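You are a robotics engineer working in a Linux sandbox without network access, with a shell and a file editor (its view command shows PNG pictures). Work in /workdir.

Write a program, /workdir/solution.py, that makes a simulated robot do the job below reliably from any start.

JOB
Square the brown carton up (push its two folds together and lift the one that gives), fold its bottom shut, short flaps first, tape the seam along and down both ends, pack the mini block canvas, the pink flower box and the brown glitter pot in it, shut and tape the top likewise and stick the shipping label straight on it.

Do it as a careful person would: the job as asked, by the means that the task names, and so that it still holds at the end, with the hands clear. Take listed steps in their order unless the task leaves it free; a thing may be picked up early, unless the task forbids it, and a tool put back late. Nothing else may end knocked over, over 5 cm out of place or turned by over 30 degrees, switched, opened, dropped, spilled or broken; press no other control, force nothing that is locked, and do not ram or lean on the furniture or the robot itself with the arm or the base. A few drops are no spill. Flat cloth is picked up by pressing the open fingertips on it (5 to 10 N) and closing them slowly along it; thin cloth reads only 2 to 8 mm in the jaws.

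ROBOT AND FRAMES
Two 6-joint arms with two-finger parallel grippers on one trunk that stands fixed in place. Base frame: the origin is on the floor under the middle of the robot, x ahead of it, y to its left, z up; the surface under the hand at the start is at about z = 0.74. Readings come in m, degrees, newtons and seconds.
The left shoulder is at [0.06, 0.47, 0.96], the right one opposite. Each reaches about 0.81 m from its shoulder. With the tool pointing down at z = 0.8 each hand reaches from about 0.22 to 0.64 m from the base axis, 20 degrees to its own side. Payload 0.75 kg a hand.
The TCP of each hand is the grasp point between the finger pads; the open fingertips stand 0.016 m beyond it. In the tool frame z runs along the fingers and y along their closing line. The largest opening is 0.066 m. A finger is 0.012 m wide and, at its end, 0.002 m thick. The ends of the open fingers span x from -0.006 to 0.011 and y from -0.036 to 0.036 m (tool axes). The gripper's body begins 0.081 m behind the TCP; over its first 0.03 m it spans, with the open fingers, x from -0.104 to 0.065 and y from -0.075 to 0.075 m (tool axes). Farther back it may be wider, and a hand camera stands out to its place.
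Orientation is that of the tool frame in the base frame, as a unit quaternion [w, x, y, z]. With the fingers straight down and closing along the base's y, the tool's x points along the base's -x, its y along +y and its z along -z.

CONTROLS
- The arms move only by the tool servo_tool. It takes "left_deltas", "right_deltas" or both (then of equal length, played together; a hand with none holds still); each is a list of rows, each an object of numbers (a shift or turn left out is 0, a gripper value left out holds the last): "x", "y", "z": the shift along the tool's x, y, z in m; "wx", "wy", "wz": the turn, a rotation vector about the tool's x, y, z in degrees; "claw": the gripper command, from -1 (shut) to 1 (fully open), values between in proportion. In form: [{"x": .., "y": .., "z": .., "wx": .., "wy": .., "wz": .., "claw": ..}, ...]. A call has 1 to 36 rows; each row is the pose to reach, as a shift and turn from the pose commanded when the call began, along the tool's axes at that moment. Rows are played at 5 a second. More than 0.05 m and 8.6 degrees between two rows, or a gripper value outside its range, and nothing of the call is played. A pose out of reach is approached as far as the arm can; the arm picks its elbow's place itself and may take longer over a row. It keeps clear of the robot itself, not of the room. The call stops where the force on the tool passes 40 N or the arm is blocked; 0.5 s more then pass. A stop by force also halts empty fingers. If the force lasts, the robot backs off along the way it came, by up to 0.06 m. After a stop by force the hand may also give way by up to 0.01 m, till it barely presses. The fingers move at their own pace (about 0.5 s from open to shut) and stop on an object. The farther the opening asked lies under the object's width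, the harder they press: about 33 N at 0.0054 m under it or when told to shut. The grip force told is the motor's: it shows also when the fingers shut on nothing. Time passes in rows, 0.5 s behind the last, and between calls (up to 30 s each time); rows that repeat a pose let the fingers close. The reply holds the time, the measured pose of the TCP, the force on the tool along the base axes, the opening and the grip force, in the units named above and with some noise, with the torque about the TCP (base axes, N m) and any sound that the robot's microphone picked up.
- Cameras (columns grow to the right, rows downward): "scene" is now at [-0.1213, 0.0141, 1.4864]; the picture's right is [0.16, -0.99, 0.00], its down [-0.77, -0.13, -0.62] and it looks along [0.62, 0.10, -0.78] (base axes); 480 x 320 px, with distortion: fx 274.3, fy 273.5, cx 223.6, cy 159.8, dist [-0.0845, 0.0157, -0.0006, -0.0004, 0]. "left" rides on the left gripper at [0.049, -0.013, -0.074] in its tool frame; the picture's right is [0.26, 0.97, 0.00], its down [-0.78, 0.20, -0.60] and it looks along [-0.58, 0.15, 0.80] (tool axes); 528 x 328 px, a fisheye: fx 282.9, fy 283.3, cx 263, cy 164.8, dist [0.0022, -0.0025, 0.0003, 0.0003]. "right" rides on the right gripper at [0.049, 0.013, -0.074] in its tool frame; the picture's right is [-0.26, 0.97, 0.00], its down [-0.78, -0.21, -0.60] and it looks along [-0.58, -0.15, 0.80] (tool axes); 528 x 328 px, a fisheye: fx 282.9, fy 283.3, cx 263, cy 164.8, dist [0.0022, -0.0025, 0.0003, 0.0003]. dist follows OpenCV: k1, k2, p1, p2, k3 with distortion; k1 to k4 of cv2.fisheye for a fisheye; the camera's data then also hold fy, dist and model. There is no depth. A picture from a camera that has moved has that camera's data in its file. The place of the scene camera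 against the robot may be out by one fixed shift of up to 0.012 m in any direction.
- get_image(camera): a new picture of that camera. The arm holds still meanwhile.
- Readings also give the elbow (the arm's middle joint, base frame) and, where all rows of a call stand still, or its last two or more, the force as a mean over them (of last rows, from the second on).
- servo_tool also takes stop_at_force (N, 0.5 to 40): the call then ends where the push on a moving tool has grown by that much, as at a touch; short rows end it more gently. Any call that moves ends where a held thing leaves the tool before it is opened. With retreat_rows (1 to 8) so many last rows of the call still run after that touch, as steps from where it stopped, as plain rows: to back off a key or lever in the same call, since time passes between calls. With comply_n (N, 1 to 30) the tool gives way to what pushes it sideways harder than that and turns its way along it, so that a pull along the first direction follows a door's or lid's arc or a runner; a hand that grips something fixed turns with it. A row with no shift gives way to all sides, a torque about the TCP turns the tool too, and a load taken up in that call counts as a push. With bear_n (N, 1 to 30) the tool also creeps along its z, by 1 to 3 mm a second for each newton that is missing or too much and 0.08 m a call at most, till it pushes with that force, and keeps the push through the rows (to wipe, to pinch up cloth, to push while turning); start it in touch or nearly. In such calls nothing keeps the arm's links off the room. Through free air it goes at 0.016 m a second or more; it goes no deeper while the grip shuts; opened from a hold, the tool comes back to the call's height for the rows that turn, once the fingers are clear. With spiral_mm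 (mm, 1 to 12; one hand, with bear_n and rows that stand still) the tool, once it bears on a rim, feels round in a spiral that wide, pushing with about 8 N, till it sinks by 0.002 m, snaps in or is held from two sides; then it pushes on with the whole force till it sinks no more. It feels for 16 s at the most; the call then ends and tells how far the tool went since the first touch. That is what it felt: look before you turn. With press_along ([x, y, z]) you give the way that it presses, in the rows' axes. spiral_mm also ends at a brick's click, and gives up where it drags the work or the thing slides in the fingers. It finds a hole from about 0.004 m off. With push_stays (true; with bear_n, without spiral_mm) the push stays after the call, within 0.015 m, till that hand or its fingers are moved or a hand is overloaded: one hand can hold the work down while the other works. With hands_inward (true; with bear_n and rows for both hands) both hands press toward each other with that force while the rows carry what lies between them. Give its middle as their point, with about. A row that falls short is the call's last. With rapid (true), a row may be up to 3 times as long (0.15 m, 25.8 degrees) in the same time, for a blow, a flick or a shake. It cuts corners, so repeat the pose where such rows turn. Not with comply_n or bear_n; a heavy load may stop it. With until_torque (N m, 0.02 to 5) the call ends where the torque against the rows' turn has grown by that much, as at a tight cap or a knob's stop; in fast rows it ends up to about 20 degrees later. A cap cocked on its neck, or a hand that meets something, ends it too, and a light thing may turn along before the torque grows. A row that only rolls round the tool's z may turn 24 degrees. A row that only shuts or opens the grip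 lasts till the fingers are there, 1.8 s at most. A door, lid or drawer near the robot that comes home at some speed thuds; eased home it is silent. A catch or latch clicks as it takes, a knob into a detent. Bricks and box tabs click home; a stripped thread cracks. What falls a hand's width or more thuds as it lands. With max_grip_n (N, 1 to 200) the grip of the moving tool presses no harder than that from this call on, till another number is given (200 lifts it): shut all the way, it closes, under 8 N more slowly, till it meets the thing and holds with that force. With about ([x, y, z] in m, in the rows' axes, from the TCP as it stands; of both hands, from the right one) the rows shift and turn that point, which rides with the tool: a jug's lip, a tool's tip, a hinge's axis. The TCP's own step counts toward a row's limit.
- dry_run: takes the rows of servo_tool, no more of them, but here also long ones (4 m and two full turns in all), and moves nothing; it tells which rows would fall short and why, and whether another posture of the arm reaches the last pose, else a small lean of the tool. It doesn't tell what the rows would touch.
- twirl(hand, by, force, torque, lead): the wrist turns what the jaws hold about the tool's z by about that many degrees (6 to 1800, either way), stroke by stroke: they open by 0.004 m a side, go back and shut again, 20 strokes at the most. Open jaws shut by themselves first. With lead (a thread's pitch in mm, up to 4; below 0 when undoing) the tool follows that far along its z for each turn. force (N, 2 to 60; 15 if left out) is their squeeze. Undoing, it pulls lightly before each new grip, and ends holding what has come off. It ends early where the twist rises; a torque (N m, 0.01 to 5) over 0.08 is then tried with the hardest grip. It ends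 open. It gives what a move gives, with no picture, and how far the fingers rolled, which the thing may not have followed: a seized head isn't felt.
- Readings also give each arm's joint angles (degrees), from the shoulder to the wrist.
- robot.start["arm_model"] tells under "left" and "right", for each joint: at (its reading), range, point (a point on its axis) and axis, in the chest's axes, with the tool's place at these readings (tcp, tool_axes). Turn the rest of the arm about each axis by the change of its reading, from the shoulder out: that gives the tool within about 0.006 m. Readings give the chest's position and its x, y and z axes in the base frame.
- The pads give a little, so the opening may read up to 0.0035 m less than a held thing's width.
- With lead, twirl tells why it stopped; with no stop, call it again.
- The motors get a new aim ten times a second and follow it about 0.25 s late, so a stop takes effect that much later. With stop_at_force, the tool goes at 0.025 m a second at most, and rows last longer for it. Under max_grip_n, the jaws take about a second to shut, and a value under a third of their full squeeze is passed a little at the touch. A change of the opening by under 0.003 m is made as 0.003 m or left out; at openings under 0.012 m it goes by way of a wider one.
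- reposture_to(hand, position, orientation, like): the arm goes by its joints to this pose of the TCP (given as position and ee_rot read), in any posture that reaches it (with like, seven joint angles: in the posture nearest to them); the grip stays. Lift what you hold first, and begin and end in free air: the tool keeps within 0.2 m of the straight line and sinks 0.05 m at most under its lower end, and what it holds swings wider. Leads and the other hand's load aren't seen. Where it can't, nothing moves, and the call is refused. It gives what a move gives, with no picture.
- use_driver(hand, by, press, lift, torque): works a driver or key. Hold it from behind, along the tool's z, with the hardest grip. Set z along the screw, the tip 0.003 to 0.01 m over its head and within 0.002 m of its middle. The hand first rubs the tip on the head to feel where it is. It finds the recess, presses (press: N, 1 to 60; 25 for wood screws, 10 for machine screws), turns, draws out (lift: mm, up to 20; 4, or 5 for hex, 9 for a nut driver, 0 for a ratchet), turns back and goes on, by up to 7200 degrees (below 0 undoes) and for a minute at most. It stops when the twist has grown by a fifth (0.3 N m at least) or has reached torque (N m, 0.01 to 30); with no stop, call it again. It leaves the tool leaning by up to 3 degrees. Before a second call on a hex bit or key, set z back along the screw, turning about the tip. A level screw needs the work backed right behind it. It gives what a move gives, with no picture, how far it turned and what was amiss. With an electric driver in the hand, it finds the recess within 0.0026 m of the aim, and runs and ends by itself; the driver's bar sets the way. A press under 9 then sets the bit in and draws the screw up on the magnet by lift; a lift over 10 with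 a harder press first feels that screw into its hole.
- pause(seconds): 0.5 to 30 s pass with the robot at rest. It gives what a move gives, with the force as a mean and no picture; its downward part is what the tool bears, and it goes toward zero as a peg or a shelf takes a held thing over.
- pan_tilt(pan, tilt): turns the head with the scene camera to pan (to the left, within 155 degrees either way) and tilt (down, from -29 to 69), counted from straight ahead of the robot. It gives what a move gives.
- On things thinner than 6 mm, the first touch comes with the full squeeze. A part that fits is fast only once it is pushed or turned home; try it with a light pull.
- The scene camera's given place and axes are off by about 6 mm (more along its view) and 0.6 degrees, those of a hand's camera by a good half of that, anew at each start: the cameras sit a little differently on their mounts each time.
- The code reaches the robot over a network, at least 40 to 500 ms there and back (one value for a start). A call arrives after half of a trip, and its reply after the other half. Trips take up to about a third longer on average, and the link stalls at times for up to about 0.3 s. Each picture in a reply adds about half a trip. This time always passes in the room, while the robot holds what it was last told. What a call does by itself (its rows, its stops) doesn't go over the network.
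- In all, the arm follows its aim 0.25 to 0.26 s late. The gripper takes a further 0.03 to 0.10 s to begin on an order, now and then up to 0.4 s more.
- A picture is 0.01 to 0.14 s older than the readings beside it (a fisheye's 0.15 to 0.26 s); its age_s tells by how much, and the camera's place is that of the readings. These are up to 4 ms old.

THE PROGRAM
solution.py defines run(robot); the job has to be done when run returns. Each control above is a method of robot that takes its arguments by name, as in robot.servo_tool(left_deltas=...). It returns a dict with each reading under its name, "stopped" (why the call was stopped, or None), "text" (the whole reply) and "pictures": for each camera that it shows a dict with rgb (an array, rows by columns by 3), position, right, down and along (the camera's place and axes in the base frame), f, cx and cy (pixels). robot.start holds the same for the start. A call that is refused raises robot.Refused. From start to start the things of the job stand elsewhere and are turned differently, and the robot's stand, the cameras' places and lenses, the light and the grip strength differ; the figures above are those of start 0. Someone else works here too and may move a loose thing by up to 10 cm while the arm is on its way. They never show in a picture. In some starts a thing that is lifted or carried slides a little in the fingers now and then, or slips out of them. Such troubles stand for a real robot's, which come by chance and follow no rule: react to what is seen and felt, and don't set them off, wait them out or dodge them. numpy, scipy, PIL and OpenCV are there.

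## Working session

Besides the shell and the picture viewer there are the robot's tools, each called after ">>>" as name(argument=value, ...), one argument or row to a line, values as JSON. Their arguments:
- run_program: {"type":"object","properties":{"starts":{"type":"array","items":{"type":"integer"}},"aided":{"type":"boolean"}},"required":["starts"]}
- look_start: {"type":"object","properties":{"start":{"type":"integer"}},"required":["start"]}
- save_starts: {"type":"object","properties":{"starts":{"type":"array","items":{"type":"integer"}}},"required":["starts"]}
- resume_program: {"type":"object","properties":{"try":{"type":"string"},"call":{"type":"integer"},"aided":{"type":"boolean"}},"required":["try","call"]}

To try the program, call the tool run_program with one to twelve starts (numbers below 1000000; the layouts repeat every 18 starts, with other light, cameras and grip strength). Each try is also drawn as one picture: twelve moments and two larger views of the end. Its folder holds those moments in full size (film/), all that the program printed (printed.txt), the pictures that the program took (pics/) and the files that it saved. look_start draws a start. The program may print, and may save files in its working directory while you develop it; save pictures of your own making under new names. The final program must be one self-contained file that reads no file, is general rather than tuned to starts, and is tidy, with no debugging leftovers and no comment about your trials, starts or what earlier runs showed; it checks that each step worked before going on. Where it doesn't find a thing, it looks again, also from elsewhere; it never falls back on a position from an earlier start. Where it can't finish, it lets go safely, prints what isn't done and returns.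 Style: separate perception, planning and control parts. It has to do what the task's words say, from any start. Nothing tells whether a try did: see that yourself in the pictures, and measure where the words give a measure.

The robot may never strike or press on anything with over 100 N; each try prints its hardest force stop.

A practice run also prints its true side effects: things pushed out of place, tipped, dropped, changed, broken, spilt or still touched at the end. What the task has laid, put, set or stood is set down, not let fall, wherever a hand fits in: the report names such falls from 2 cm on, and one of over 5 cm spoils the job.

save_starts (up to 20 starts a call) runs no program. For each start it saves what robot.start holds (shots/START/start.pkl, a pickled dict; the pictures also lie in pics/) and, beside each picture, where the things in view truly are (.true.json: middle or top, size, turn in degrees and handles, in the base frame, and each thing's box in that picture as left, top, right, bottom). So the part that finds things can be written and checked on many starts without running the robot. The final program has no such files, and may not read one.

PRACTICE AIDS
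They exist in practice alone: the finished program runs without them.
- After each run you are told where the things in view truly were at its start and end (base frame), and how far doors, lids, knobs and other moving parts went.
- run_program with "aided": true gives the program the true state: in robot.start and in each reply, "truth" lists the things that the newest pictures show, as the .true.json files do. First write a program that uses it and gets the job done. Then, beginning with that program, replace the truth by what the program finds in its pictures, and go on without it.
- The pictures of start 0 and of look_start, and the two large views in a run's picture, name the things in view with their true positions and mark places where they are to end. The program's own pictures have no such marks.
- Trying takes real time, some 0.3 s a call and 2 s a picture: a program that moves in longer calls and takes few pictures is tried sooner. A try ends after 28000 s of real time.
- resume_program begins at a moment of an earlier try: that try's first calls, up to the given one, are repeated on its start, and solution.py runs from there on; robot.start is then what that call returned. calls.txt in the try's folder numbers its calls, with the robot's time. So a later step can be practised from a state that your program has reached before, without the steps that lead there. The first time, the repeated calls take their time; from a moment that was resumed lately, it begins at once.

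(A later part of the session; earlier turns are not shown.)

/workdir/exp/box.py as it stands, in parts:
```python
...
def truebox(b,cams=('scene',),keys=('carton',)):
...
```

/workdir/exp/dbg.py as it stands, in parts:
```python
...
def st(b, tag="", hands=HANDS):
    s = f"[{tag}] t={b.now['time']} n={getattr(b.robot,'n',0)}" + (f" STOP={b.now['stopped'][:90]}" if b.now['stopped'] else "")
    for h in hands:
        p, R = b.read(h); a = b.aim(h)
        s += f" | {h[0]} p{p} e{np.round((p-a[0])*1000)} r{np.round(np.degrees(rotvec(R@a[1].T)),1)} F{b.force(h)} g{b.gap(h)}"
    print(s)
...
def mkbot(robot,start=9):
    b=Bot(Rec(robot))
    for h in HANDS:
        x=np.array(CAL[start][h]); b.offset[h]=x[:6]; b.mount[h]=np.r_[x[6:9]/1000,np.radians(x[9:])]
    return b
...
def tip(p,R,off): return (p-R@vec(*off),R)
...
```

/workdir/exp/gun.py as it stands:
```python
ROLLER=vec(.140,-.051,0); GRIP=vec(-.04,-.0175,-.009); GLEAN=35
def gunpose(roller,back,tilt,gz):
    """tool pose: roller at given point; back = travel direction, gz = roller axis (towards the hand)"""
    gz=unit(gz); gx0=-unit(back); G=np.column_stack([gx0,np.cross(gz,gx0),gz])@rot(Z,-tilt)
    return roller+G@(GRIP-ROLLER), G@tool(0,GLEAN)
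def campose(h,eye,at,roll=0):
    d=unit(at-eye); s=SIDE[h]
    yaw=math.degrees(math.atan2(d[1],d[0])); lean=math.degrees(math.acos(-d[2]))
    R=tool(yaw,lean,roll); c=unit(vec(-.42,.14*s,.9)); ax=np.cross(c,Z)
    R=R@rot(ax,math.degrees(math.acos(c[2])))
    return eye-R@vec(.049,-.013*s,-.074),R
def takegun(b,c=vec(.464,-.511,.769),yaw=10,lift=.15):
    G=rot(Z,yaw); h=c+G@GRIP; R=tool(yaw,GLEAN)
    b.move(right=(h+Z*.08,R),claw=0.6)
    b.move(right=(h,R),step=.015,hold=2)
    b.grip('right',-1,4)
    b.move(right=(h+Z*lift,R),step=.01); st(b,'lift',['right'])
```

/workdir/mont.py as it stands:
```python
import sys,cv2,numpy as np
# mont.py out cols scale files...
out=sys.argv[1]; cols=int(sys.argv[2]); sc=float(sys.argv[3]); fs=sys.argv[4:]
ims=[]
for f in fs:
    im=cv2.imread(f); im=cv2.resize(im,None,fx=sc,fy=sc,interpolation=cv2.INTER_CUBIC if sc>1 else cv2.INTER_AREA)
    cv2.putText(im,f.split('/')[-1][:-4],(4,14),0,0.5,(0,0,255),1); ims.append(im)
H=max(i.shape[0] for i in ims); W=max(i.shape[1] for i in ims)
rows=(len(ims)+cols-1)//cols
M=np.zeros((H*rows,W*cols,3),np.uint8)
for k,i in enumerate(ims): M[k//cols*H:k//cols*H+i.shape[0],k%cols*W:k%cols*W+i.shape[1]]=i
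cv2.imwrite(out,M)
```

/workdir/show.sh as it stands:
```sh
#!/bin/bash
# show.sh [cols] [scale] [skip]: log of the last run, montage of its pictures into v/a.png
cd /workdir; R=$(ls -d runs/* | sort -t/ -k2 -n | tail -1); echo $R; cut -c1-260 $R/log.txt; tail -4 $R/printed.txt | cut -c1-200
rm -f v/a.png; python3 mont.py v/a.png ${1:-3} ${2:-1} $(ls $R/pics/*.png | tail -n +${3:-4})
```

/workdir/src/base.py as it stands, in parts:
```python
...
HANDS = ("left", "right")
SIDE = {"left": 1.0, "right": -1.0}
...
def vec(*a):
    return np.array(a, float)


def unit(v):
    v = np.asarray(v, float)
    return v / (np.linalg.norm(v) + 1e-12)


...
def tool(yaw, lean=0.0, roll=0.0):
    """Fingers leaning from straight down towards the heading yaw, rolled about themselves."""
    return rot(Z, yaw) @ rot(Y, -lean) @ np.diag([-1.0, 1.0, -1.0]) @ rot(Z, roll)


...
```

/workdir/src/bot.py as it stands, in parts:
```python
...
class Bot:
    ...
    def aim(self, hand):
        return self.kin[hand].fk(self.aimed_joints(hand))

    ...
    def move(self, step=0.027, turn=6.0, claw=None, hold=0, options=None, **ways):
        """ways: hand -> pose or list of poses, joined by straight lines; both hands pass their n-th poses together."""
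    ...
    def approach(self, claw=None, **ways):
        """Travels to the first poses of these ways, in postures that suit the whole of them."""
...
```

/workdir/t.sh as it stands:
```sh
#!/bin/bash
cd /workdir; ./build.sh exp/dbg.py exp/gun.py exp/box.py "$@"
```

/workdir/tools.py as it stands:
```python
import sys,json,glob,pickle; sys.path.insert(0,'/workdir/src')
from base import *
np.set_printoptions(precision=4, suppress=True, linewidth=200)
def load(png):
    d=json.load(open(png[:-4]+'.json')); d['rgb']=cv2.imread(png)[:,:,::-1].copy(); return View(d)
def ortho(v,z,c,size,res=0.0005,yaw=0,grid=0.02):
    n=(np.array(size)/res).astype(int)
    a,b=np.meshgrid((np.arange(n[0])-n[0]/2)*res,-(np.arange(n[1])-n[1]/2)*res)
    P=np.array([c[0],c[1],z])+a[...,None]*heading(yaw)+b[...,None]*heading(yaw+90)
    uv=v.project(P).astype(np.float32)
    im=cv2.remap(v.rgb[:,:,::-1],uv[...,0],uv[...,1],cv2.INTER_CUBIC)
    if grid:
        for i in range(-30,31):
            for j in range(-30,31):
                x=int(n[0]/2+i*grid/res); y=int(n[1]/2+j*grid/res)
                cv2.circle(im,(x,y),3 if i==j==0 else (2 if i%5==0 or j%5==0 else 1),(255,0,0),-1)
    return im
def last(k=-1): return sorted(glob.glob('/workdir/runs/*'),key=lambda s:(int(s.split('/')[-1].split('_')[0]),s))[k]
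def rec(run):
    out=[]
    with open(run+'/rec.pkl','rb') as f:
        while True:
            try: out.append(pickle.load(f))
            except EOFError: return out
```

```bash
cd /workdir && ./show.sh 4 0.8 4
```

```text
runs/029_start9
    box [ 0.418 -0.195  0.823] a [0.005 0.999 0.035] u [ 1.    -0.005  0.   ] res 0.0098  bBf=0 btf=0 bw=98 lBf=0 ltf=0 lw=82 rBf=-0 rtf=-0 rw=82 []
[appr] t=37.5 n=3 | l p[ 0.417 -0.018  0.913] e[ 1.  1. -5.] r[0.2 0.6 0.2] F[-7.3  6.   4.7] g0.0658 | r p[ 0.41  -0.378  0.919] e[-1. -1.  1.] r[-0.  -0.1  0.1] F[2.  0.1 3.9] g0.0658
[hug] t=41.5 n=5 | l p[ 0.436 -0.072  0.852] e[21. 16. -6.] r[0.  0.4 2.2] F[-8.9 18.2  7.7] g0.0658 | r p[ 0.42  -0.33   0.859] e[  9. -21.   0.] r[ 0.3  0.2 -3. ] F[  3.8 -11.8  -8.1] g0.0658
    box [ 0.434 -0.202  0.824] a [0.054 0.999 0.001] u [ 0.999 -0.054 -0.002] res 0.0007  bBf=0 btf=0 bw=90 fBf=1 lBf=0 ltf=0 lw=90 rBf=-0 rtf=-0 rw=90 []
[lift] t=43.1 n=7 | l p[ 0.442 -0.07   0.881] e[27. 17. -7.] r[0.2 1.  2.7] F[ 10.8  -1.2 -10.6] g0.0657 | r p[ 0.418 -0.329  0.888] e[  7. -20.  -0.] r[ 0.3  0.4 -3.1] F[  3.7 -10.9  -8.5] g0.0658
    box [ 0.436 -0.201  0.853] a [ 0.091  0.996 -0.001] u [ 0.996 -0.091 -0.002] res 0.0007  bBf=0 btf=0 bw=90 fBf=1 lBf=0 ltf=0 lw=90 rBf=-0 rtf=-0 rw=90 []
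    box [ 0.436 -0.201  0.853] a [ 0.091  0.996 -0.001] u [ 0.996 -0.091 -0.002] res 0.0007  bBf=0 btf=0 bw=90 fBf=1 lBf=0 ltf=0 lw=90 rBf=-0 rtf=-0 rw=90 []
[half] t=52.8 n=11 | l p[ 0.439 -0.055  0.94 ] e[ 26.  18. -10.] r[0.9 0.  2.9] F[ 11.4  -0.8 -10.1] g0.0658 | r p[ 0.453 -0.314  0.952] e[  9. -22.   0.] r[-0.4 -0.9 -2.5] F[-2.1 -9.  -1.3] g0.0658
    box [ 0.433 -0.189  0.917] a [-0.036  0.999 -0.04 ] u [ 0.769  0.002 -0.639] res 0.0039  bBf=0 btf=0 bw=86 fBf=1 lBf=0 ltf=0 lw=94 rBf=-0 rtf=-0 rw=94 []
[turned] t=57.2 n=13 | l p[ 0.408 -0.042  0.898] e[ 13.  11. -11.] r[1.1 0.4 1.2] F[0.9 8.7 3. ] g0.0658 | r p[ 0.483 -0.292  0.91 ] e[ 12. -30.  -2.] r[-0.2 -0.7 -3. ] F[ -7.2 -10.6   2.9] g0.0658
    box [ 0.417 -0.178  0.896] a [-0.282  0.958 -0.051] u [ 0.002 -0.052 -0.999] res 0.0058  bBf=0 btf=0 bw=84 fBf=1 ftf=0 lBf=0 ltf=0 lw=97 rBf=-0 rtf=-0 rw=97 []
[set] t=59.6 n=15 | l p[ 0.41  -0.044  0.883] e[15.  9.  4.] r[-1.3  0.7  1.5] F[-8.7 20.1 13.3] g0.0657 | r p[ 0.485 -0.295  0.884] e[ 14. -33.   2.] r[ 0.1 -0.4 -3.6] F[ -4.5 -12.7   9.2] g0.0658
    box [ 0.418 -0.18   0.876] a [-0.282  0.959  0.   ] u [-0.  0. -1.] res 0.0062  bBf=0 btf=1 bw=83 fBf=1 ftf=-0 lBf=0 ltf=0 lw=97 rBf=-0 rtf=-0 rw=97 []
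[free] t=62.7 n=18 | l p[0.369 0.02  0.905] e[ 1.  0. -4.] r[-0.2  0.3 -0. ] F[ 4.5 -6.2 -7.9] g0.0658 | r p[ 0.497 -0.338  0.91 ] e[-0. -3. -2.] r[ 0.3 -0.2 -0. ] F[ 2.1 -0.1 -4.9] g0.0658
    box [ 0.409 -0.169  0.876] a [-0.276  0.961  0.   ] u [-0.001  0.    -1.   ] res 0.0042  bBf=0 bw=86 fBf=1 lBf=0 ltf=0 lw=94 rBf=-0 rtf=-0 rw=94 []
```

```bash
cd /workdir
cat > exp/e14.py <<'EOF'
def run(robot):
    b=mkbot(robot); robot=b.robot
    c,M=truebox(b); a=unit(M[:,0]*vec(1,1,0)); n=np.cross(Z,a); hd=math.degrees(math.atan2(a[1],a[0]))
    H=.8755+.052
    def P(h,th,r=.035,lean=35,off=.002):
        s=SIDE[h]; t=math.radians(th); d=-a*s*math.sin(t)+Z*math.cos(t); o=a*s*math.cos(t)+Z*math.sin(t)
        p=vec(c[0],c[1],H)+a*s*.11175+d*r+o*off
        return tip(p,tool(hd+90+90*s,lean),(np.interp(th,[20,70],[-.003,.0065]),0,.014))
    both=lambda f: {h:f(h) for h in HANDS}
    b.approach(claw=-1,**both(lambda h:[P(h,0,.05,45,.03),P(h,45),P(h,90),P(h,140,.03,30)])); st(b,'appr')
    b.move(**both(lambda h:[P(h,t,.04,40) for t in range(0,91,10)]),step=.01,hold=2); st(b,'90'); truebox(b)
    b.move(**both(lambda h:[P(h,t,.04,40) for t in range(90,19,-10)]),step=.01,hold=2); st(b,'rel'); truebox(b)
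    for top in (115,140,155):
        b.move(**both(lambda h:[P(h,t,np.interp(t,[90,120],[.04,.032]),np.interp(t,[90,135,155],[40,30,22])) for t in range(25,top+1,10)]+[P(h,top,.032,np.interp(top,[90,135,155],[40,30,22]))]),step=.01,hold=2); st(b,top); truebox(b)
        b.move(**both(lambda h:[P(h,t,.035,35) for t in range(top,39,-10)]),step=.01,hold=2); st(b,'rel'); truebox(b)
EOF
./t.sh exp/e14.py; python3 sim.py runs/029_start9 19
```

```text
ok 31 s
```

>>> resume_program(
  try="029_start9",
  call=34,
  aided=true,
)

```text
start 9: the program ran to its end; ended at 96 s after 18 calls; force stops 0; side effects: none; picture: runs/030_start9/film.png
truly, at the start (base frame, m): brown carton middle [0.435, -0.09, 0.742], turned -90.0 degrees; mini block canvas middle [0.35, 0.1, 0.757], turned -87.0 degrees; brown carton inside top [0.385, -0.09, 0.823], turned -90.0 degrees; pink flower box middle [0.408, 0.21, 0.757], turned -159.0 degrees; brown glitter pot middle [0.517, 0.065, 0.76], turned 143.0 degrees; shipping label middle [0.545, 0.175, 0.815], turned -90.0 degrees; label feeder middle [0.571, 0.175, 0.777], turned -90.0 degrees; brown carton left bottom flap middle [0.343, -0.06, 0.748], turned to 0.0 degrees (shut 90.0, open 0.0); brown carton back bottom flap middle [0.339, -0.25, 0.751], turned to 0.0 degrees (shut 90.0, open 0.0); brown carton front bottom flap middle [0.339, -0.09, 0.742], turned to 0.0 degrees (shut 90.0, open 0.0); brown carton left wall middle [0.435, -0.06, 0.748], turned to 2.0 degrees (shut 90.0, open 0.0); brown carton back wall middle [0.435, -0.25, 0.751], turned to 178.0 degrees (shut 90.0, open 0.0); brown carton left top flap middle [0.527, -0.06, 0.748], turned to 0.0 degrees (shut 90.0, open 0.0); brown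 carton front top flap middle [0.531, -0.09, 0.742], turned to 0.0 degrees (shut 90.0, open 0.0); brown carton back top flap middle [0.531, -0.25, 0.751], turned to 0.0 degrees (shut 90.0, open 0.0)
truly, at the end (base frame, m): brown carton middle [0.424, -0.229, 0.876], turned -8.0 degrees; mini block canvas middle [0.35, 0.1, 0.757], turned -87.0 degrees; brown carton inside top [0.436, -0.148, 0.926], turned -8.0 degrees; pink flower box middle [0.408, 0.21, 0.757], turned -159.0 degrees; brown glitter pot middle [0.517, 0.065, 0.76], turned 143.0 degrees; shipping label middle [0.545, 0.175, 0.815], turned -90.0 degrees; brown carton front bottom flap middle [0.424, -0.229, 0.973], turned to -0.3 degrees (shut 90.0, open 0.0); brown carton left bottom flap middle [0.365, -0.148, 0.969], turned to 1.7 degrees (shut 90.0, open 0.0); brown carton left wall middle [0.364, -0.147, 0.876], turned to 60.0 degrees (shut 90.0, open 0.0); brown carton back bottom flap middle [0.524, -0.099, 0.973], turned to -1.4 degrees (shut 90.0, open 0.0); brown carton back wall middle [0.524, -0.1, 0.876], turned to 120.0 degrees (shut 90.0, open 0.0); brown carton right bottom flap middle [0.581, -0.18, 0.969], turned to 5.3 degrees (shut 90.0, open 0.0); brown carton front top flap middle [0.424, -0.229, 0.78], turned to 0.0 degrees (shut 90.0, open 0.0); brown carton right wall middle [0.584, -0.182, 0.876], turned to 60.0 degrees (shut 90.0, open 0.0); brown carton left top flap middle [0.364, -0.147, 0.784], turned to 0.0 degrees (shut 90.0, open 0.0); brown carton back top flap middle [0.524, -0.1, 0.78], turned to 0.1 degrees (shut 90.0, open 0.0)
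truly, parts that move: brown carton left bottom flap turns from 90 (shut) to 0 (open) degrees: 0 at the start, 0 to 1.9 on the way, 1.7 at the end; brown carton back bottom flap turns from 90 (shut) to 0 (open) degrees: 0 at the start, -3.4 to 0 on the way, -1.4 at the end; brown carton front bottom flap turns from 90 (shut) to 0 (open) degrees: 0 at the start, -1.4 to 0.8 on the way, -0.3 at the end; brown carton left wall turns from 90 (shut) to 0 (open) degrees: 2 at the start, 2 to 96.7 on the way, 60 at the end; brown carton back wall turns from 90 (shut) to 0 (open) degrees: 178 at the start, 83.3 to 178 on the way, 120 at the end; brown carton left top flap turns from 90 (shut) to 0 (open) degrees: 0 at the start, 0 to 0 on the way, 0 at the end; brown carton front top flap turns from 90 (shut) to 0 (open) degrees: 0 at the start, 0 to 0 on the way, 0 at the end; brown carton back top flap turns from 90 (shut) to 0 (open) degrees: 0 at the start, -0.8 to 0.9 on the way, 0.1 at the end
```

```bash
cd /workdir && tail -3 runs/029_start9/calls.txt; ./show.sh 4 0.8 4
```

```text
33 61.6 s servo_tool
34 62.7 s servo_tool
35 62.9 s get_image
runs/030_start9
    box [ 0.409 -0.169  0.876] a [-0.276  0.961  0.   ] u [-0.001  0.    -1.   ] res 0.0042  bBf=0 bw=86 fBf=1 lBf=0 ltf=0 lw=94 rBf=-0 rtf=-0 rw=94 []
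[appr] t=66.1 n=2 | l p[ 0.368 -0.024  0.985] e[ 1. -3. -0.] r[0.2 0.  0.3] F[-0.4 -1.7 -6.6] g0.0 | r p[ 0.452 -0.315  0.987] e[-0.  2.  1.] r[-0.2  0.3  0.1] F[11.6 -0.7 -1.1] g0.0
[90] t=69.6 n=3 | l p[ 0.389 -0.098  0.947] e[ 1. -1.  2.] r[-0.7  0.   0.5] F[ 2.7 -2.9  7.7] g0.0 | r p[ 0.432 -0.245  0.944] e[ 2. -3.  0.] r[-0.2  0.8 -0.4] F[ 0.7 -2.2  4. ] g0.0
    box [ 0.406 -0.175  0.877] a [-0.675  0.737 -0.044] u [-0.003 -0.062 -0.998] res 0.0552  bBf=-3 btf=-1 bw=147 fBf=-1 lBf=2 ltf=0 lw=33 rBf=6 rtf=-0 rw=33 []
[rel] t=72.6 n=5 | l p[ 0.38  -0.061  0.972] e[ 2.  2. -2.] r[0.4 0.3 0.2] F[ 11.6 -14.4   0.1] g0.0 | r p[ 0.439 -0.276  0.973] e[-0.  0. -1.] r[-0.1  0.5 -0.3] F[-0.5  0.3 -6.4] g0.0
    box [ 0.411 -0.16   0.879] a [-0.795  0.607  0.003] u [ 0.     0.005 -1.   ] res 0.0261  bBf=-1 btf=-0 bw=123 fBf=-1 lBf=2 ltf=0 lw=57 rBf=5 rtf=-0 rw=57 []
[115] t=76.1 n=7 | l p[ 0.387 -0.088  0.936] e[ 1. -0.  5.] r[-0.8 -0.1  0.3] F[ 4.5 -6.7  0.4] g0.0 | r p[ 0.432 -0.25   0.929] e[-1.  0. -2.] r[-0.4  0.7  0.1] F[5.2 1.4 1.5] g0.0
    box [ 0.449 -0.175  0.876] a [-0.94   0.341 -0.006] u [-0.004 -0.028 -1.   ] res 0.0281  bBf=-2 btf=-0 bw=126 fBf=-0 ftf=0 lBf=2 ltf=0 lw=54 rBf=5 rw=54 []
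[rel] t=79.2 n=9 | l p[ 0.387 -0.079  0.966] e[ 4. -1. -0.] r[0.3 0.2 0.3] F[ 10.6 -18.3   0.6] g0.0 | r p[ 0.434 -0.261  0.965] e[-2. -0. -1.] r[-0.3  0.5 -0. ] F[ 1.3  1.2 -5.8] g0.0
    box [ 0.462 -0.171  0.876] a [-0.941  0.339 -0.004] u [-0.004 -0.022 -1.   ] res 0.0241  bBf=-1 btf=0 bw=120 fBf=-0 ftf=0 lBf=2 ltf=0 lw=60 rBf=5 rw=60 []
[140] t=83.4 n=11 | l p[ 0.386 -0.081  0.915] e[ 2.  1. -4.] r[0.4 0.2 0.3] F[-10.5  16.8  -1.3] g0.0 | r p[ 0.432 -0.257  0.918] e[-2. -1. -2.] r[-0.3  1.  -0.2] F[-2.1 -1.2  0.3] g0.0
    box [ 0.472 -0.166  0.876] a [-0.939  0.343 -0.004] u [-0.004 -0.022 -1.   ] res 0.0233  bBf=-1 btf=0 bw=120 fBf=-0 ftf=0 lBf=2 ltf=0 lw=60 rBf=5 rw=60 []
[rel] t=87.2 n=13 | l p[ 0.385 -0.073  0.965] e[ 3.  2. -2.] r[0.4 0.3 0.4] F[ 12.4 -18.6   2.1] g0.0 | r p[ 0.436 -0.263  0.969] e[0. 0. 1.] r[-0.2  0.4  0.1] F[ 3.8  1.7 -5.2] g0.0
    box [ 0.472 -0.166  0.876] a [-0.939  0.343 -0.004] u [-0.004 -0.022 -1.   ] res 0.0233  bBf=-1 btf=0 bw=120 fBf=-0 ftf=0 lBf=2 ltf=0 lw=60 rBf=5 rw=60 []
[155] t=91.7 n=15 | l p[ 0.384 -0.076  0.911] e[ 2.  2. -3.] r[0.4 0.3 0.5] F[-11.   19.8  -2.5] g0.0 | r p[ 0.435 -0.262  0.912] e[-0. -1. -3.] r[-0.4  0.9  0.2] F[ 2.3  0.6 -4.9] g0.0
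    box [ 0.474 -0.167  0.876] a [-0.937  0.349 -0.004] u [-0.004 -0.022 -1.   ] res 0.0236  bBf=-1 btf=0 bw=120 fBf=-0 ftf=0 lBf=2 ltf=0 lw=60 rBf=5 rw=60 []
[rel] t=95.9 n=17 | l p[ 0.386 -0.077  0.964] e[ 3.  1. -2.] r[0.1 0.1 0.1] F[ 11.9 -19.5   1.2] g0.0 | r p[ 0.436 -0.261  0.966] e[ 0. -1.  0.] r[-0.2  0.4 -0.2] F[ 1.1  0.3 -6.5] g0.0
    box [ 0.474 -0.167  0.876] a [-0.937  0.349 -0.004] u [-0.004 -0.022 -1.   ] res 0.0236  bBf=-1 btf=0 bw=120 fBf=-0 ftf=0 lBf=2 ltf=0 lw=60 rBf=5 rw=60 []
```

```bash
cd /workdir && ls runs/030_start9/film; python3 - <<'EOF'
import cv2,glob,numpy as np
fs=sorted(glob.glob('runs/030_start9/film/*'))[:3]+sorted(glob.glob('runs/030_start9/pics/*scene.png'))[1:4]
ims=[]
for f in fs:
    im=cv2.imread(f); h,w=im.shape[:2]; ims.append(cv2.resize(im[int(h*.2):int(h*.8),int(w*.42):int(w*.92)],(520,416),interpolation=cv2.INTER_CUBIC))
cv2.imwrite('v/a.png',np.vstack([np.hstack(ims[:3]),np.hstack(ims[3:6])]))
EOF
```

```text
00_29s.png
01_35s.png
02_49s.png
03_57s.png
04_63s.png
05_70s.png
06_73s.png
07_76s.png
08_84s.png
09_87s.png
10_96s.png
11_96s.png
```

View /workdir/v/a.png

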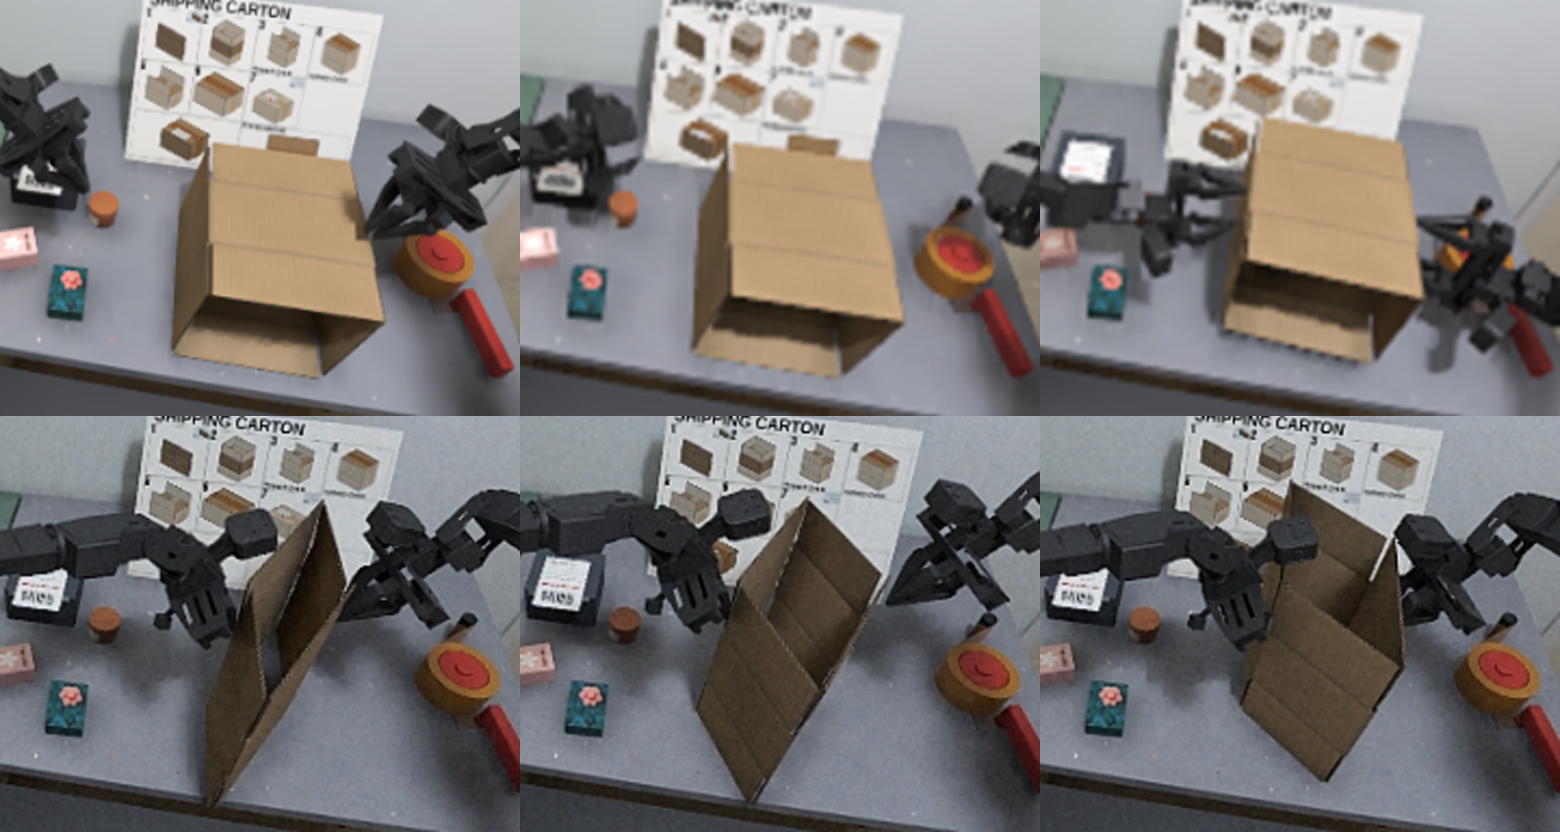

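```bash
cd /workdir && cat > exp/e14.py <<'EOF'
def run(robot):
    b=mkbot(robot); robot=b.robot
    c,M=truebox(b); a=unit(M[:,0]*vec(1,1,0)); n=np.cross(Z,a); hd=math.degrees(math.atan2(a[1],a[0]))
    H=.8755+.052
    def P(h,th,r=.035,lean=35,off=.002):
        s=SIDE[h]; t=math.radians(th); d=-a*s*math.sin(t)+Z*math.cos(t); o=a*s*math.cos(t)+Z*math.sin(t)
        p=vec(c[0],c[1],H)+a*s*.11175+d*r+o*off
        return tip(p,tool(hd+90+90*s,lean),(np.interp(th,[20,70],[-.003,.0065]),0,.016))
    both=lambda f: {h:f(h) for h in HANDS}
    b.approach(claw=1,**both(lambda h:[P(h,0,.062,45,.03),P(h,45),P(h,90),P(h,140,.03,30)])); st(b,'appr')
    for t0 in (0,15,30,60):
        b.move(**both(lambda h:[P(h,t,.062,45) for t in range(t0,t0+max(15,min(t0,30))+1,5)]),step=.01,hold=2); st(b,t0); truebox(b)
    b.move(**both(lambda h:[P(h,t,.062,45) for t in range(90,9,-10)]),step=.01,hold=2); st(b,'rel'); truebox(b)
    for top in (115,140,155):
        rr=lambda t: np.interp(t,[60,120],[.06,.034]); ll=lambda t:np.interp(t,[90,135,155],[45,30,22])
        b.move(**both(lambda h:[P(h,t,rr(t),ll(t)) for t in list(range(25,top,10))+[top]]),step=.01,hold=2); st(b,top); truebox(b)
        b.move(**both(lambda h:[P(h,t,rr(t),ll(t)) for t in range(top,19,-10)]),step=.01,hold=2); st(b,'rel'); truebox(b)
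EOF
./t.sh exp/e14.py; python3 sim.py runs/029_start9 19
```

```text
ok 42 s
```

>>> resume_program(
  try="029_start9",
  call=34,
  aided=true,
)

```text
start 9: the program ran to its end; ended at 108 s after 24 calls; force stops 0; side effects: none; picture: runs/031_start9/film.png
truly, at the start (base frame, m): brown carton middle [0.435, -0.09, 0.742], turned -90.0 degrees; mini block canvas middle [0.35, 0.1, 0.757], turned -87.0 degrees; brown carton inside top [0.385, -0.09, 0.823], turned -90.0 degrees; pink flower box middle [0.408, 0.21, 0.757], turned -159.0 degrees; brown glitter pot middle [0.517, 0.065, 0.76], turned 143.0 degrees; shipping label middle [0.545, 0.175, 0.815], turned -90.0 degrees; label feeder middle [0.571, 0.175, 0.777], turned -90.0 degrees; brown carton left bottom flap middle [0.343, -0.06, 0.748], turned to 0.0 degrees (shut 90.0, open 0.0); brown carton back bottom flap middle [0.339, -0.25, 0.751], turned to 0.0 degrees (shut 90.0, open 0.0); brown carton front bottom flap middle [0.339, -0.09, 0.742], turned to 0.0 degrees (shut 90.0, open 0.0); brown carton left wall middle [0.435, -0.06, 0.748], turned to 2.0 degrees (shut 90.0, open 0.0); brown carton back wall middle [0.435, -0.25, 0.751], turned to 178.0 degrees (shut 90.0, open 0.0); brown carton left top flap middle [0.527, -0.06, 0.748], turned to 0.0 degrees (shut 90.0, open 0.0); brown carton front top flap middle [0.531, -0.09, 0.742], turned to 0.0 degrees (shut 90.0, open 0.0); brown carton back top flap middle [0.531, -0.25, 0.751], turned to 0.0 degrees (shut 90.0, open 0.0)
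truly, at the end (base frame, m): brown carton middle [0.33, -0.194, 0.876], turned -73.0 degrees; mini block canvas middle [0.35, 0.1, 0.757], turned -87.0 degrees; brown carton inside top [0.408, -0.17, 0.926], turned -73.0 degrees; pink flower box middle [0.408, 0.21, 0.757], turned -159.0 degrees; brown glitter pot middle [0.517, 0.065, 0.76], turned 143.0 degrees; shipping label middle [0.545, 0.175, 0.815], turned -90.0 degrees; brown carton right bottom flap middle [0.428, -0.238, 0.938], turned to 75.9 degrees (shut 90.0, open 0.0); brown carton left bottom flap middle [0.387, -0.1, 0.934], turned to 82.1 degrees (shut 90.0, open 0.0); brown carton left wall middle [0.375, -0.062, 0.876], turned to 90.9 degrees (shut 90.0, open 0.0); brown carton right wall middle [0.441, -0.275, 0.876], turned to 90.9 degrees (shut 90.0, open 0.0); brown carton back bottom flap middle [0.485, -0.143, 0.973], turned to -0.0 degrees (shut 90.0, open 0.0); brown carton front bottom flap middle [0.33, -0.194, 0.973], turned to 0.6 degrees (shut 90.0, open 0.0); brown carton back wall middle [0.485, -0.143, 0.876], turned to 89.1 degrees (shut 90.0, open 0.0); brown carton left top flap middle [0.375, -0.062, 0.784], turned to 0.0 degrees (shut 90.0, open 0.0); brown carton right top flap middle [0.441, -0.275, 0.784], turned to -0.0 degrees (shut 90.0, open 0.0); brown carton back top flap middle [0.485, -0.143, 0.78], turned to 0.5 degrees (shut 90.0, open 0.0)
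truly, parts that move: brown carton left bottom flap turns from 90 (shut) to 0 (open) degrees: 0 at the start, 0 to 144.8 on the way, 82.1 at the end; brown carton back bottom flap turns from 90 (shut) to 0 (open) degrees: 0 at the start, 0 to 0 on the way, -0 at the end; brown carton front bottom flap turns from 90 (shut) to 0 (open) degrees: 0 at the start, 0 to 0.8 on the way, 0.6 at the end; brown carton left wall turns from 90 (shut) to 0 (open) degrees: 2 at the start, 2 to 93.7 on the way, 90.9 at the end; brown carton back wall turns from 90 (shut) to 0 (open) degrees: 178 at the start, 86.3 to 178 on the way, 89.1 at the end; brown carton left top flap turns from 90 (shut) to 0 (open) degrees: 0 at the start, 0 to 0 on the way, 0 at the end; brown carton front top flap turns from 90 (shut) to 0 (open) degrees: 0 at the start, 0 to 0.4 on the way, 0.4 at the end; brown carton back top flap turns from 90 (shut) to 0 (open) degrees: 0 at the start, 0 to 0.7 on the way, 0.5 at the end
```

```bash
cd /workdir && ./show.sh 4 0.8 4
```

```text
runs/031_start9
    box [ 0.409 -0.169  0.876] a [-0.276  0.961  0.   ] u [-0.001  0.    -1.   ] res 0.0042  bBf=0 bw=86 fBf=1 lBf=0 ltf=0 lw=94 rBf=-0 rtf=-0 rw=94 []
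[appr] t=66.0 n=2 | l p[ 0.368 -0.023  0.998] e[ 2. -3. -0.] r[0.2 0.1 0.4] F[-0.3 -1.7 -6.5] g0.0658 | r p[ 0.452 -0.317  1.   ] e[0. 1. 1.] r[-0.3  0.5  0. ] F[11.9 -0.8 -0.7] g0.0658
[0] t=68.3 n=3 | l p[ 0.384 -0.059  0.995] e[ 5.  4. -2.] r[ 0.7 -0.1  0.1] F[-9.  15.8 -2.1] g0.0658 | r p[ 0.443 -0.283  0.998] e[ 3. -7.  1.] r[-0.6 -0.4 -0.5] F[13.4 -2.8  0.4] g0.0658
    box [ 0.41  -0.171  0.876] a [-0.262  0.965  0.   ] u [ 0.  0. -1.] res 0.0007  bBf=0 btf=0 bw=90 fBf=1 lBf=12 ltf=0 lw=90 rBf=10 rtf=-0 rw=90 []
[15] t=70.5 n=5 | l p[ 0.391 -0.074  0.991] e[ 8.  4. -2.] r[ 0.6 -0.1  0.2] F[-8.8 18.8 -1.5] g0.0658 | r p[ 0.44  -0.27   0.995] e[ 5. -9.  2.] r[-0.6 -0.7 -0.9] F[11.4 -3.9  0.5] g0.0657
    box [ 0.41  -0.172  0.876] a [-0.26   0.966  0.   ] u [ 0.  0. -1.] res 0.0007  bBf=0 btf=0 bw=90 fBf=1 lBf=29 ltf=0 lw=90 rBf=23 rtf=-0 rw=90 []
[30] t=73.3 n=7 | l p[ 0.398 -0.1    0.973] e[ 7.  5. -1.] r[0.3 0.  0.6] F[-9.1 17.4  0.4] g0.0658 | r p[ 0.434 -0.245  0.976] e[  6. -11.   1.] r[-0.5  0.2 -1.1] F[ 2.6 -4.8  6.3] g0.0658
    box [ 0.41  -0.172  0.876] a [-0.262  0.965 -0.   ] u [ 0.  0. -1.] res 0.0007  bBf=0 btf=1 bw=90 fBf=1 lBf=62 ltf=0 lw=90 rBf=55 rtf=-0 rw=90 []
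[60] t=76.1 n=9 | l p[ 0.395 -0.118  0.948] e[ 2. -3.  3.] r[-0.4 -0.1  0.3] F[-4.6  5.6  4.7] g0.0658 | r p[ 0.426 -0.224  0.947] e[ 1. -1.  1.] r[ 0.1  0.4 -0.2] F[1.7 0.1 6.2] g0.0658
    box [ 0.41  -0.172  0.876] a [-0.259  0.966  0.   ] u [-0.  0. -1.] res 0.0007  bBf=0 bw=90 fBf=1 ftf=0 lBf=94 ltf=0 lw=90 rBf=90 rtf=-0 rw=90 []
[rel] t=81.0 n=11 | l p[ 0.38  -0.059  0.996] e[ 3. -2. -2.] r[0.2 0.3 0.2] F[ 10.2 -15.5   1.3] g0.0658 | r p[ 0.442 -0.281  1.   ] e[1. 0. 2.] r[ 0.   0.2 -0.2] F[-5.8 -0.3 -2.4] g0.0658
    box [ 0.41  -0.172  0.876] a [-0.259  0.966 -0.   ] u [ 0. -0. -1.] res 0.0007  bBf=0 btf=0 bw=90 fBf=1 lBf=48 ltf=0 lw=90 rBf=47 rtf=-0 rw=90 []
[115] t=85.1 n=13 | l p[ 0.388 -0.094  0.938] e[ 2. -4.  8.] r[-1.  -0.3  0. ] F[-4.4  7.1  5.2] g0.0658 | r p[ 0.432 -0.245  0.936] e[-0.  4.  5.] r[ 0.2  0.2 -0.2] F[6.9 2.4 1.2] g0.0658
    box [ 0.41  -0.173  0.876] a [-0.271  0.963 -0.   ] u [ 0. -0. -1.] res 0.0007  bBf=0 btf=0 bw=90 fBf=1 lBf=109 ltf=0 lw=90 rBf=107 rtf=-0 rw=90 []
[rel] t=89.1 n=15 | l p[ 0.384 -0.072  0.991] e[ 3.  0. -2.] r[0.2 0.4 0.1] F[ 11.3 -15.3   0.5] g0.0658 | r p[ 0.437 -0.266  0.992] e[-0.  1. -0.] r[-0.   0.8 -0.2] F[ 1.8  1.3 -5.5] g0.0658
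    box [ 0.41  -0.172  0.876] a [-0.274  0.962  0.   ] u [ 0.  0. -1.] res 0.0007  bBf=0 btf=0 bw=90 fBf=1 lBf=58 ltf=0 lw=90 rBf=56 rtf=-0 rw=90 []
[140] t=93.8 n=17 | l p[ 0.383 -0.087  0.925] e[-1. -5.  5.] r[-0.9 -0.1 -0.1] F[-5.5  6.6  2. ] g0.0658 | r p[ 0.433 -0.248  0.925] e[-2.  8.  5.] r[ 0.5  0.2 -0.3] F[ 0.7  1.7 -1.1] g0.0658
    box [ 0.411 -0.173  0.876] a [-0.271  0.963 -0.   ] u [ 0. -0. -1.] res 0.0007  bBf=0 btf=0 bw=90 fBf=1 lBf=141 ltf=0 lw=90 rBf=124 rtf=-0 rw=90 []
[rel] t=98.5 n=19 | l p[ 0.382 -0.067  0.993] e[ 3.  0. -1.] r[0.3 0.3 0.6] F[ 10.  -15.3   0.4] g0.0658 | r p[ 0.439 -0.271  0.993] e[-0.  1. -1.] r[-0.2  0.5 -0.2] F[-0.7  0.8 -4. ] g0.0658
    box [ 0.411 -0.173  0.876] a [-0.274  0.962  0.   ] u [-0.001 -0.    -1.   ] res 0.0007  bBf=0 bw=90 fBf=1 ftf=0 lBf=76 ltf=0 lw=90 rBf=67 rtf=-0 rw=90 []
[155] t=103.3 n=21 | l p[ 0.377 -0.088  0.923] e[ -6. -10.   9.] r[-1.8 -0.8 -1.3] F[-8.1 10.3  1. ] g0.0658 | r p[ 0.433 -0.251  0.92 ] e[-3. 10.  6.] r[ 0.5 -0.5  1.5] F[-0.9  2.8 -3.3] g0.0658
    box [ 0.408 -0.169  0.877] a [-0.305  0.952  0.002] u [-0.     0.002 -1.   ] res 0.0013  bBf=0 bw=89 fBf=0 ftf=0 lBf=145 ltf=0 lw=91 rBf=140 rtf=-0 rw=91 []
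[rel] t=108.1 n=23 | l p[ 0.384 -0.071  0.992] e[ 2.  1. -1.] r[0.4 0.4 0.2] F[ 10.9 -15.9   0.8] g0.0658 | r p[ 0.438 -0.265  0.992] e[ 1.  1. -0.] r[-0.1  0.4 -0.2] F[ 1.   1.  -6.4] g0.0658
    box [ 0.408 -0.168  0.876] a [-0.301  0.954  0.001] u [ 0.     0.001 -1.   ] res 0.001  bBf=-0 btf=0 bw=89 fBf=1 lBf=82 ltf=0 lw=91 rBf=76 rtf=-0 rw=91 []
```

```bash
cd /workdir
cat > exp/e15.py <<'EOF'
def run(robot):
    b=mkbot(robot); robot=b.robot
    c,M=truebox(b); a=unit(M[:,0]*vec(1,1,0)); f=np.cross(a,Z); hd=math.degrees(math.atan2(a[1],a[0]))
    H=.8755+.0555; o=vec(c[0],c[1],H)
    def P(h,th,r=.062,off=.002):
        s=SIDE[h]; t=math.radians(th); d=-f*s*math.sin(t)+Z*math.cos(t); out=f*s*math.cos(t)+Z*math.sin(t)
        p=o+f*s*.08175+d*r+out*off
        if h=='right': return tip(p+a*.02,tool(hd-90,45),(np.interp(th,[20,70],[-.003,.0065]),0,.016))
        return tip(p+a*.03,tool(hd+180-12,62),(0.003,0,.014))
    both=lambda f: {h:f(h) for h in HANDS}
    b.move(**both(lambda h:(b.aim(h)[0]+a*SIDE[h]*.05+Z*.04,b.aim(h)[1])))
    up=lambda P,d: (P[0]+d,P[1])
    b.approach(claw={'left':-1,'right':1},left=[up(P('left',0,.062,.035),a*.09+Z*.03),P('left',0,.062,.035),P('left',90)],right=[up(P('right',0,.062,.04),Z*.05),P('right',0),P('right',90)]); st(b,'appr')
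    b.move(**both(lambda h:P(h,0,.062,.03))); st(b,'ready'); truebox(b)
    for t0 in (0,15,30,45,60,75):
        b.move(**both(lambda h:[P(h,t) for t in range(t0,t0+16,5)]),step=.01,hold=2); st(b,t0+15); truebox(b)
    b.move(**both(lambda h:P(h,98)),step=.01,hold=2); st(b,98); truebox(b)
    b.move(**both(lambda h:[P(h,t) for t in range(90,19,-10)]),step=.01,hold=2); st(b,'rel'); truebox(b)
EOF
./t.sh exp/e15.py; python3 sim.py runs/031_start9 24; tail -2 runs/031_start9/calls.txt
```

```text
ok 24 s
57 108.1 s servo_tool
58 108.3 s get_image
```

>>> resume_program(
  try="031_start9",
  call=57,
  aided=true,
)

```text
start 9: the program ran to its end; ended at 137 s after 21 calls; force stops 0; side effects: order carton is still touched; order carton back bottom is still touched; picture: runs/032_start9/film.png
truly, at the start (base frame, m): brown carton middle [0.435, -0.09, 0.742], turned -90.0 degrees; mini block canvas middle [0.35, 0.1, 0.757], turned -87.0 degrees; brown carton inside top [0.385, -0.09, 0.823], turned -90.0 degrees; pink flower box middle [0.408, 0.21, 0.757], turned -159.0 degrees; brown glitter pot middle [0.517, 0.065, 0.76], turned 143.0 degrees; shipping label middle [0.545, 0.175, 0.815], turned -90.0 degrees; label feeder middle [0.571, 0.175, 0.777], turned -90.0 degrees; brown carton left bottom flap middle [0.343, -0.06, 0.748], turned to 0.0 degrees (shut 90.0, open 0.0); brown carton back bottom flap middle [0.339, -0.25, 0.751], turned to 0.0 degrees (shut 90.0, open 0.0); brown carton front bottom flap middle [0.339, -0.09, 0.742], turned to 0.0 degrees (shut 90.0, open 0.0); brown carton left wall middle [0.435, -0.06, 0.748], turned to 2.0 degrees (shut 90.0, open 0.0); brown carton back wall middle [0.435, -0.25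, 0.751], turned to 178.0 degrees (shut 90.0, open 0.0); brown carton left top flap middle [0.527, -0.06, 0.748], turned to 0.0 degrees (shut 90.0, open 0.0); brown carton front top flap middle [0.531, -0.09, 0.742], turned to 0.0 degrees (shut 90.0, open 0.0); brown carton back top flap middle [0.531, -0.25, 0.751], turned to 0.0 degrees (shut 90.0, open 0.0)
truly, at the end (base frame, m): brown carton middle [0.4, -0.179, 0.876], turned -58.0 degrees; mini block canvas middle [0.35, 0.1, 0.757], turned -87.0 degrees; brown carton inside top [0.469, -0.136, 0.926], turned -58.0 degrees; pink flower box middle [0.408, 0.21, 0.757], turned -159.0 degrees; brown glitter pot middle [0.517, 0.065, 0.76], turned 143.0 degrees; shipping label middle [0.545, 0.175, 0.815], turned -90.0 degrees; brown carton back bottom flap middle [0.535, -0.094, 0.972], turned to 6.2 degrees (shut 90.0, open 0.0); brown carton front bottom flap middle [0.401, -0.178, 0.973], turned to 1.5 degrees (shut 90.0, open 0.0); brown carton back wall middle [0.539, -0.092, 0.876], turned to 90.0 degrees (shut 90.0, open 0.0); brown carton left bottom flap middle [0.432, -0.075, 0.934], turned to 82.1 degrees (shut 90.0, open 0.0); brown carton left wall middle [0.41, -0.041, 0.876], turned to 90.0 degrees (shut 90.0, open 0.0); brown carton right bottom flap middle [0.508, -0.197, 0.938], turned to 75.9 degrees (shut 90.0, open 0.0); brown carton front top flap middle [0.399, -0.18, 0.78], turned to -1.4 degrees (shut 90.0, open 0.0); brown carton back top flap middle [0.535, -0.094, 0.78], turned to 6.2 degrees (shut 90.0, open 0.0); brown carton left top flap middle [0.41, -0.041, 0.784], turned to 0.9 degrees (shut 90.0, open 0.0); brown carton right wall middle [0.529, -0.23, 0.876], turned to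 90.0 degrees (shut 90.0, open 0.0)
truly, parts that move: brown carton left bottom flap turns from 90 (shut) to 0 (open) degrees: 0 at the start, 0 to 144.8 on the way, 82.1 at the end; brown carton back bottom flap turns from 90 (shut) to 0 (open) degrees: 0 at the start, 0 to 14.9 on the way, 6.2 at the end; brown carton front bottom flap turns from 90 (shut) to 0 (open) degrees: 0 at the start, 0 to 11.1 on the way, 1.5 at the end; brown carton left wall turns from 90 (shut) to 0 (open) degrees: 2 at the start, 2 to 93.7 on the way, 90 at the end; brown carton back wall turns from 90 (shut) to 0 (open) degrees: 178 at the start, 86.3 to 178 on the way, 90 at the end; brown carton left top flap turns from 90 (shut) to 0 (open) degrees: 0 at the start, 0 to 0.9 on the way, 0.9 at the end; brown carton front top flap turns from 90 (shut) to 0 (open) degrees: 0 at the start, -2.3 to 0.4 on the way, -1.4 at the end; brown carton back top flap turns from 90 (shut) to 0 (open) degrees: 0 at the start, 0 to 17.8 on the way, 6.2 at the end
```

```bash
cd /workdir && ./show.sh 4 0.8 4
```

```text
runs/032_start9
    box [ 0.408 -0.168  0.876] a [-0.301  0.954  0.001] u [ 0.     0.001 -1.   ] res 0.001  bBf=-0 btf=0 bw=89 fBf=1 lBf=82 ltf=0 lw=91 rBf=76 rtf=-0 rw=91 []
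[appr] t=114.5 n=3 | l p[ 0.482 -0.006  1.027] e[ 0.  1. -5.] r[0.5 0.  0.2] F[-12.1   8.2  -2.4] g0.0 | r p[ 0.271 -0.192  1.051] e[-2. -1. -1.] r[-0.1  0.4  0.1] F[2.7 7.6 1.2] g0.0658
[ready] t=116.0 n=4 | l p[ 0.502 -0.097  0.995] e[-2. -2. -7.] r[ 0.3  0.5 -0.3] F[-15.6  16.3  -1.7] g0.0 | r p[ 0.282 -0.19   1.001] e[-1. -3. -1.] r[-0.5  0.7  0. ] F[-0.9  0.3  4.2] g0.0658
    box [ 0.408 -0.168  0.876] a [-0.302  0.953  0.001] u [ 0.     0.001 -1.   ] res 0.001  bBf=-0 btf=0 bw=89 fBf=1 ftf=0 lBf=82 ltf=0 lw=91 rBf=76 rw=91 []
[15] t=118.6 n=6 | l p[ 0.48  -0.097  1.   ] e[17. 11. -0.] r[ 0.2 -0.5  1.7] F[ 19.8 -15.7   0.9] g0.0 | r p[ 0.32  -0.174  0.997] e[-5. -0. -4.] r[-0.8  0.9  0.8] F[-7.5 -7.7 -1.3] g0.0657
    box [ 0.419 -0.167  0.876] a [-0.434  0.901  0.001] u [-0.001  0.001 -1.   ] res 0.0008  bBf=7 btf=1 bw=91 fBf=8 ftf=0 lBf=82 ltf=0 lw=89 rBf=76 rw=89 []
[30] t=120.8 n=8 | l p[ 0.484 -0.088  1.   ] e[36. 25.  5.] r[-0.1 -1.6  3.5] F[ 23.1 -11.5   1.9] g0.0 | r p[ 0.33  -0.166  0.991] e[-10.   3.  -5.] r[-1.3  0.8  2. ] F[-12.   -7.    1.7] g0.0655
    box [ 0.433 -0.161  0.877] a [-0.494  0.87  -0.008] u [ 0.002 -0.008 -1.   ] res 0.0007  bBf=11 btf=5 bw=90 fBf=11 ftf=0 lBf=82 ltf=0 lw=90 rBf=76 rw=90 []
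[45] t=123.0 n=10 | l p[ 0.493 -0.079  0.999] e[58. 38. 13.] r[-0.7 -2.5  5.7] F[23.3 -7.5  3.6] g0.0 | r p[ 0.34  -0.159  0.982] e[-15.   6.  -6.] r[-1.4  1.1  2.7] F[-17.6 -12.8   1.9] g0.0654
    box [ 0.446 -0.154  0.877] a [-0.507  0.862 -0.016] u [-0.001 -0.019 -1.   ] res 0.0009  bBf=14 btf=12 bw=90 fBf=9 ftf=0 lBf=82 ltf=0 lw=90 rBf=77 rw=90 []
[60] t=125.4 n=12 | l p[ 0.502 -0.07   0.997] e[77. 50. 24.] r[-1.7 -3.1  7.7] F[24.1 -3.   7.7] g0.0 | r p[ 0.348 -0.154  0.971] e[-18.   6.  -8.] r[-2.3  1.   3.9] F[-20.7 -15.4   5. ] g0.0651
    box [ 0.458 -0.148  0.877] a [-0.541  0.84  -0.025] u [-0.004 -0.033 -0.999] res 0.0009  bBf=15 btf=18 bw=89 fBf=9 ftf=-1 lBf=82 ltf=0 lw=91 rBf=77 rw=91 []
[75] t=127.1 n=14 STOP=stopped in row 4 (left hand): the arm was blocked (hand on something outside); the command | l p[ 0.514 -0.06   0.997] e[0. 0. 0.] r[0. 0. 0.] F[-4.   4.9  0.3] g0.0 | r p[ 0.35  -0.152  0.962] e[0. 0. 0.] r[0. 0. 0.] F[ 1.   2.2 -1.5] g
    box [ 0.459 -0.14   0.876] a [-0.511  0.86   0.001] u [-0.001  0.    -1.   ] res 0.0009  bBf=7 btf=6 bw=91 fBf=3 ftf=-1 lBf=82 ltf=1 lw=89 rBf=76 rw=89 []
[90] t=130.4 n=16 STOP=stopped in row 12 (left hand): the arm was blocked (hand on something outside); the comman | l p[ 0.518 -0.055  0.991] e[0. 0. 0.] r[0. 0. 0.] F[0.7 0.5 1.6] g0.0 | r p[ 0.352 -0.148  0.96 ] e[0. 0. 0.] r[0. 0. 0.] F[-1.8 -2.9 -0.4] g0.0
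    box [ 0.465 -0.138  0.876] a [-0.524  0.851  0.   ] u [-0.002 -0.001 -1.   ] res 0.0007  bBf=8 btf=7 bw=91 fBf=3 ftf=-2 lBf=82 ltf=1 lw=89 rBf=76 rw=89 []
[98] t=133.8 n=18 STOP=stopped in row 13 (left hand): the arm was blocked (hand on something outside); the comman | l p[ 0.523 -0.05   0.975] e[0. 0. 0.] r[0. 0. 0.] F[ 2.2 -1.1 -0.6] g0.0 | r p[ 0.355 -0.147  0.941] e[0. 0. 0.] r[0. 0. 0.] F[-1.  -3.  -0.6] g
    box [ 0.469 -0.137  0.876] a [-0.534  0.846  0.   ] u [-0.005 -0.002 -1.   ] res 0.0006  bBf=8 btf=8 bw=90 fBf=2 ftf=-2 lBf=82 ltf=1 lw=90 rBf=76 rw=90 []
[rel] t=137.1 n=20 STOP=stopped in row 12 (left hand): the arm was blocked (hand on something outside); the comman | l p[ 0.525 -0.045  0.965] e[0. 0. 0.] r[0. 0. 0.] F[ 7.7 -4.   0.6] g0.0 | r p[ 0.358 -0.149  0.943] e[0. 0. 0.] r[0. 0. 0.] F[-0.9 -0.7  1.1] 
    box [ 0.469 -0.136  0.876] a [-0.532  0.847  0.001] u [-0.001  0.001 -1.   ] res 0.0006  bBf=6 btf=6 bw=90 fBf=2 ftf=-1 lBf=82 ltf=1 lw=90 rBf=76 rw=90 []
```

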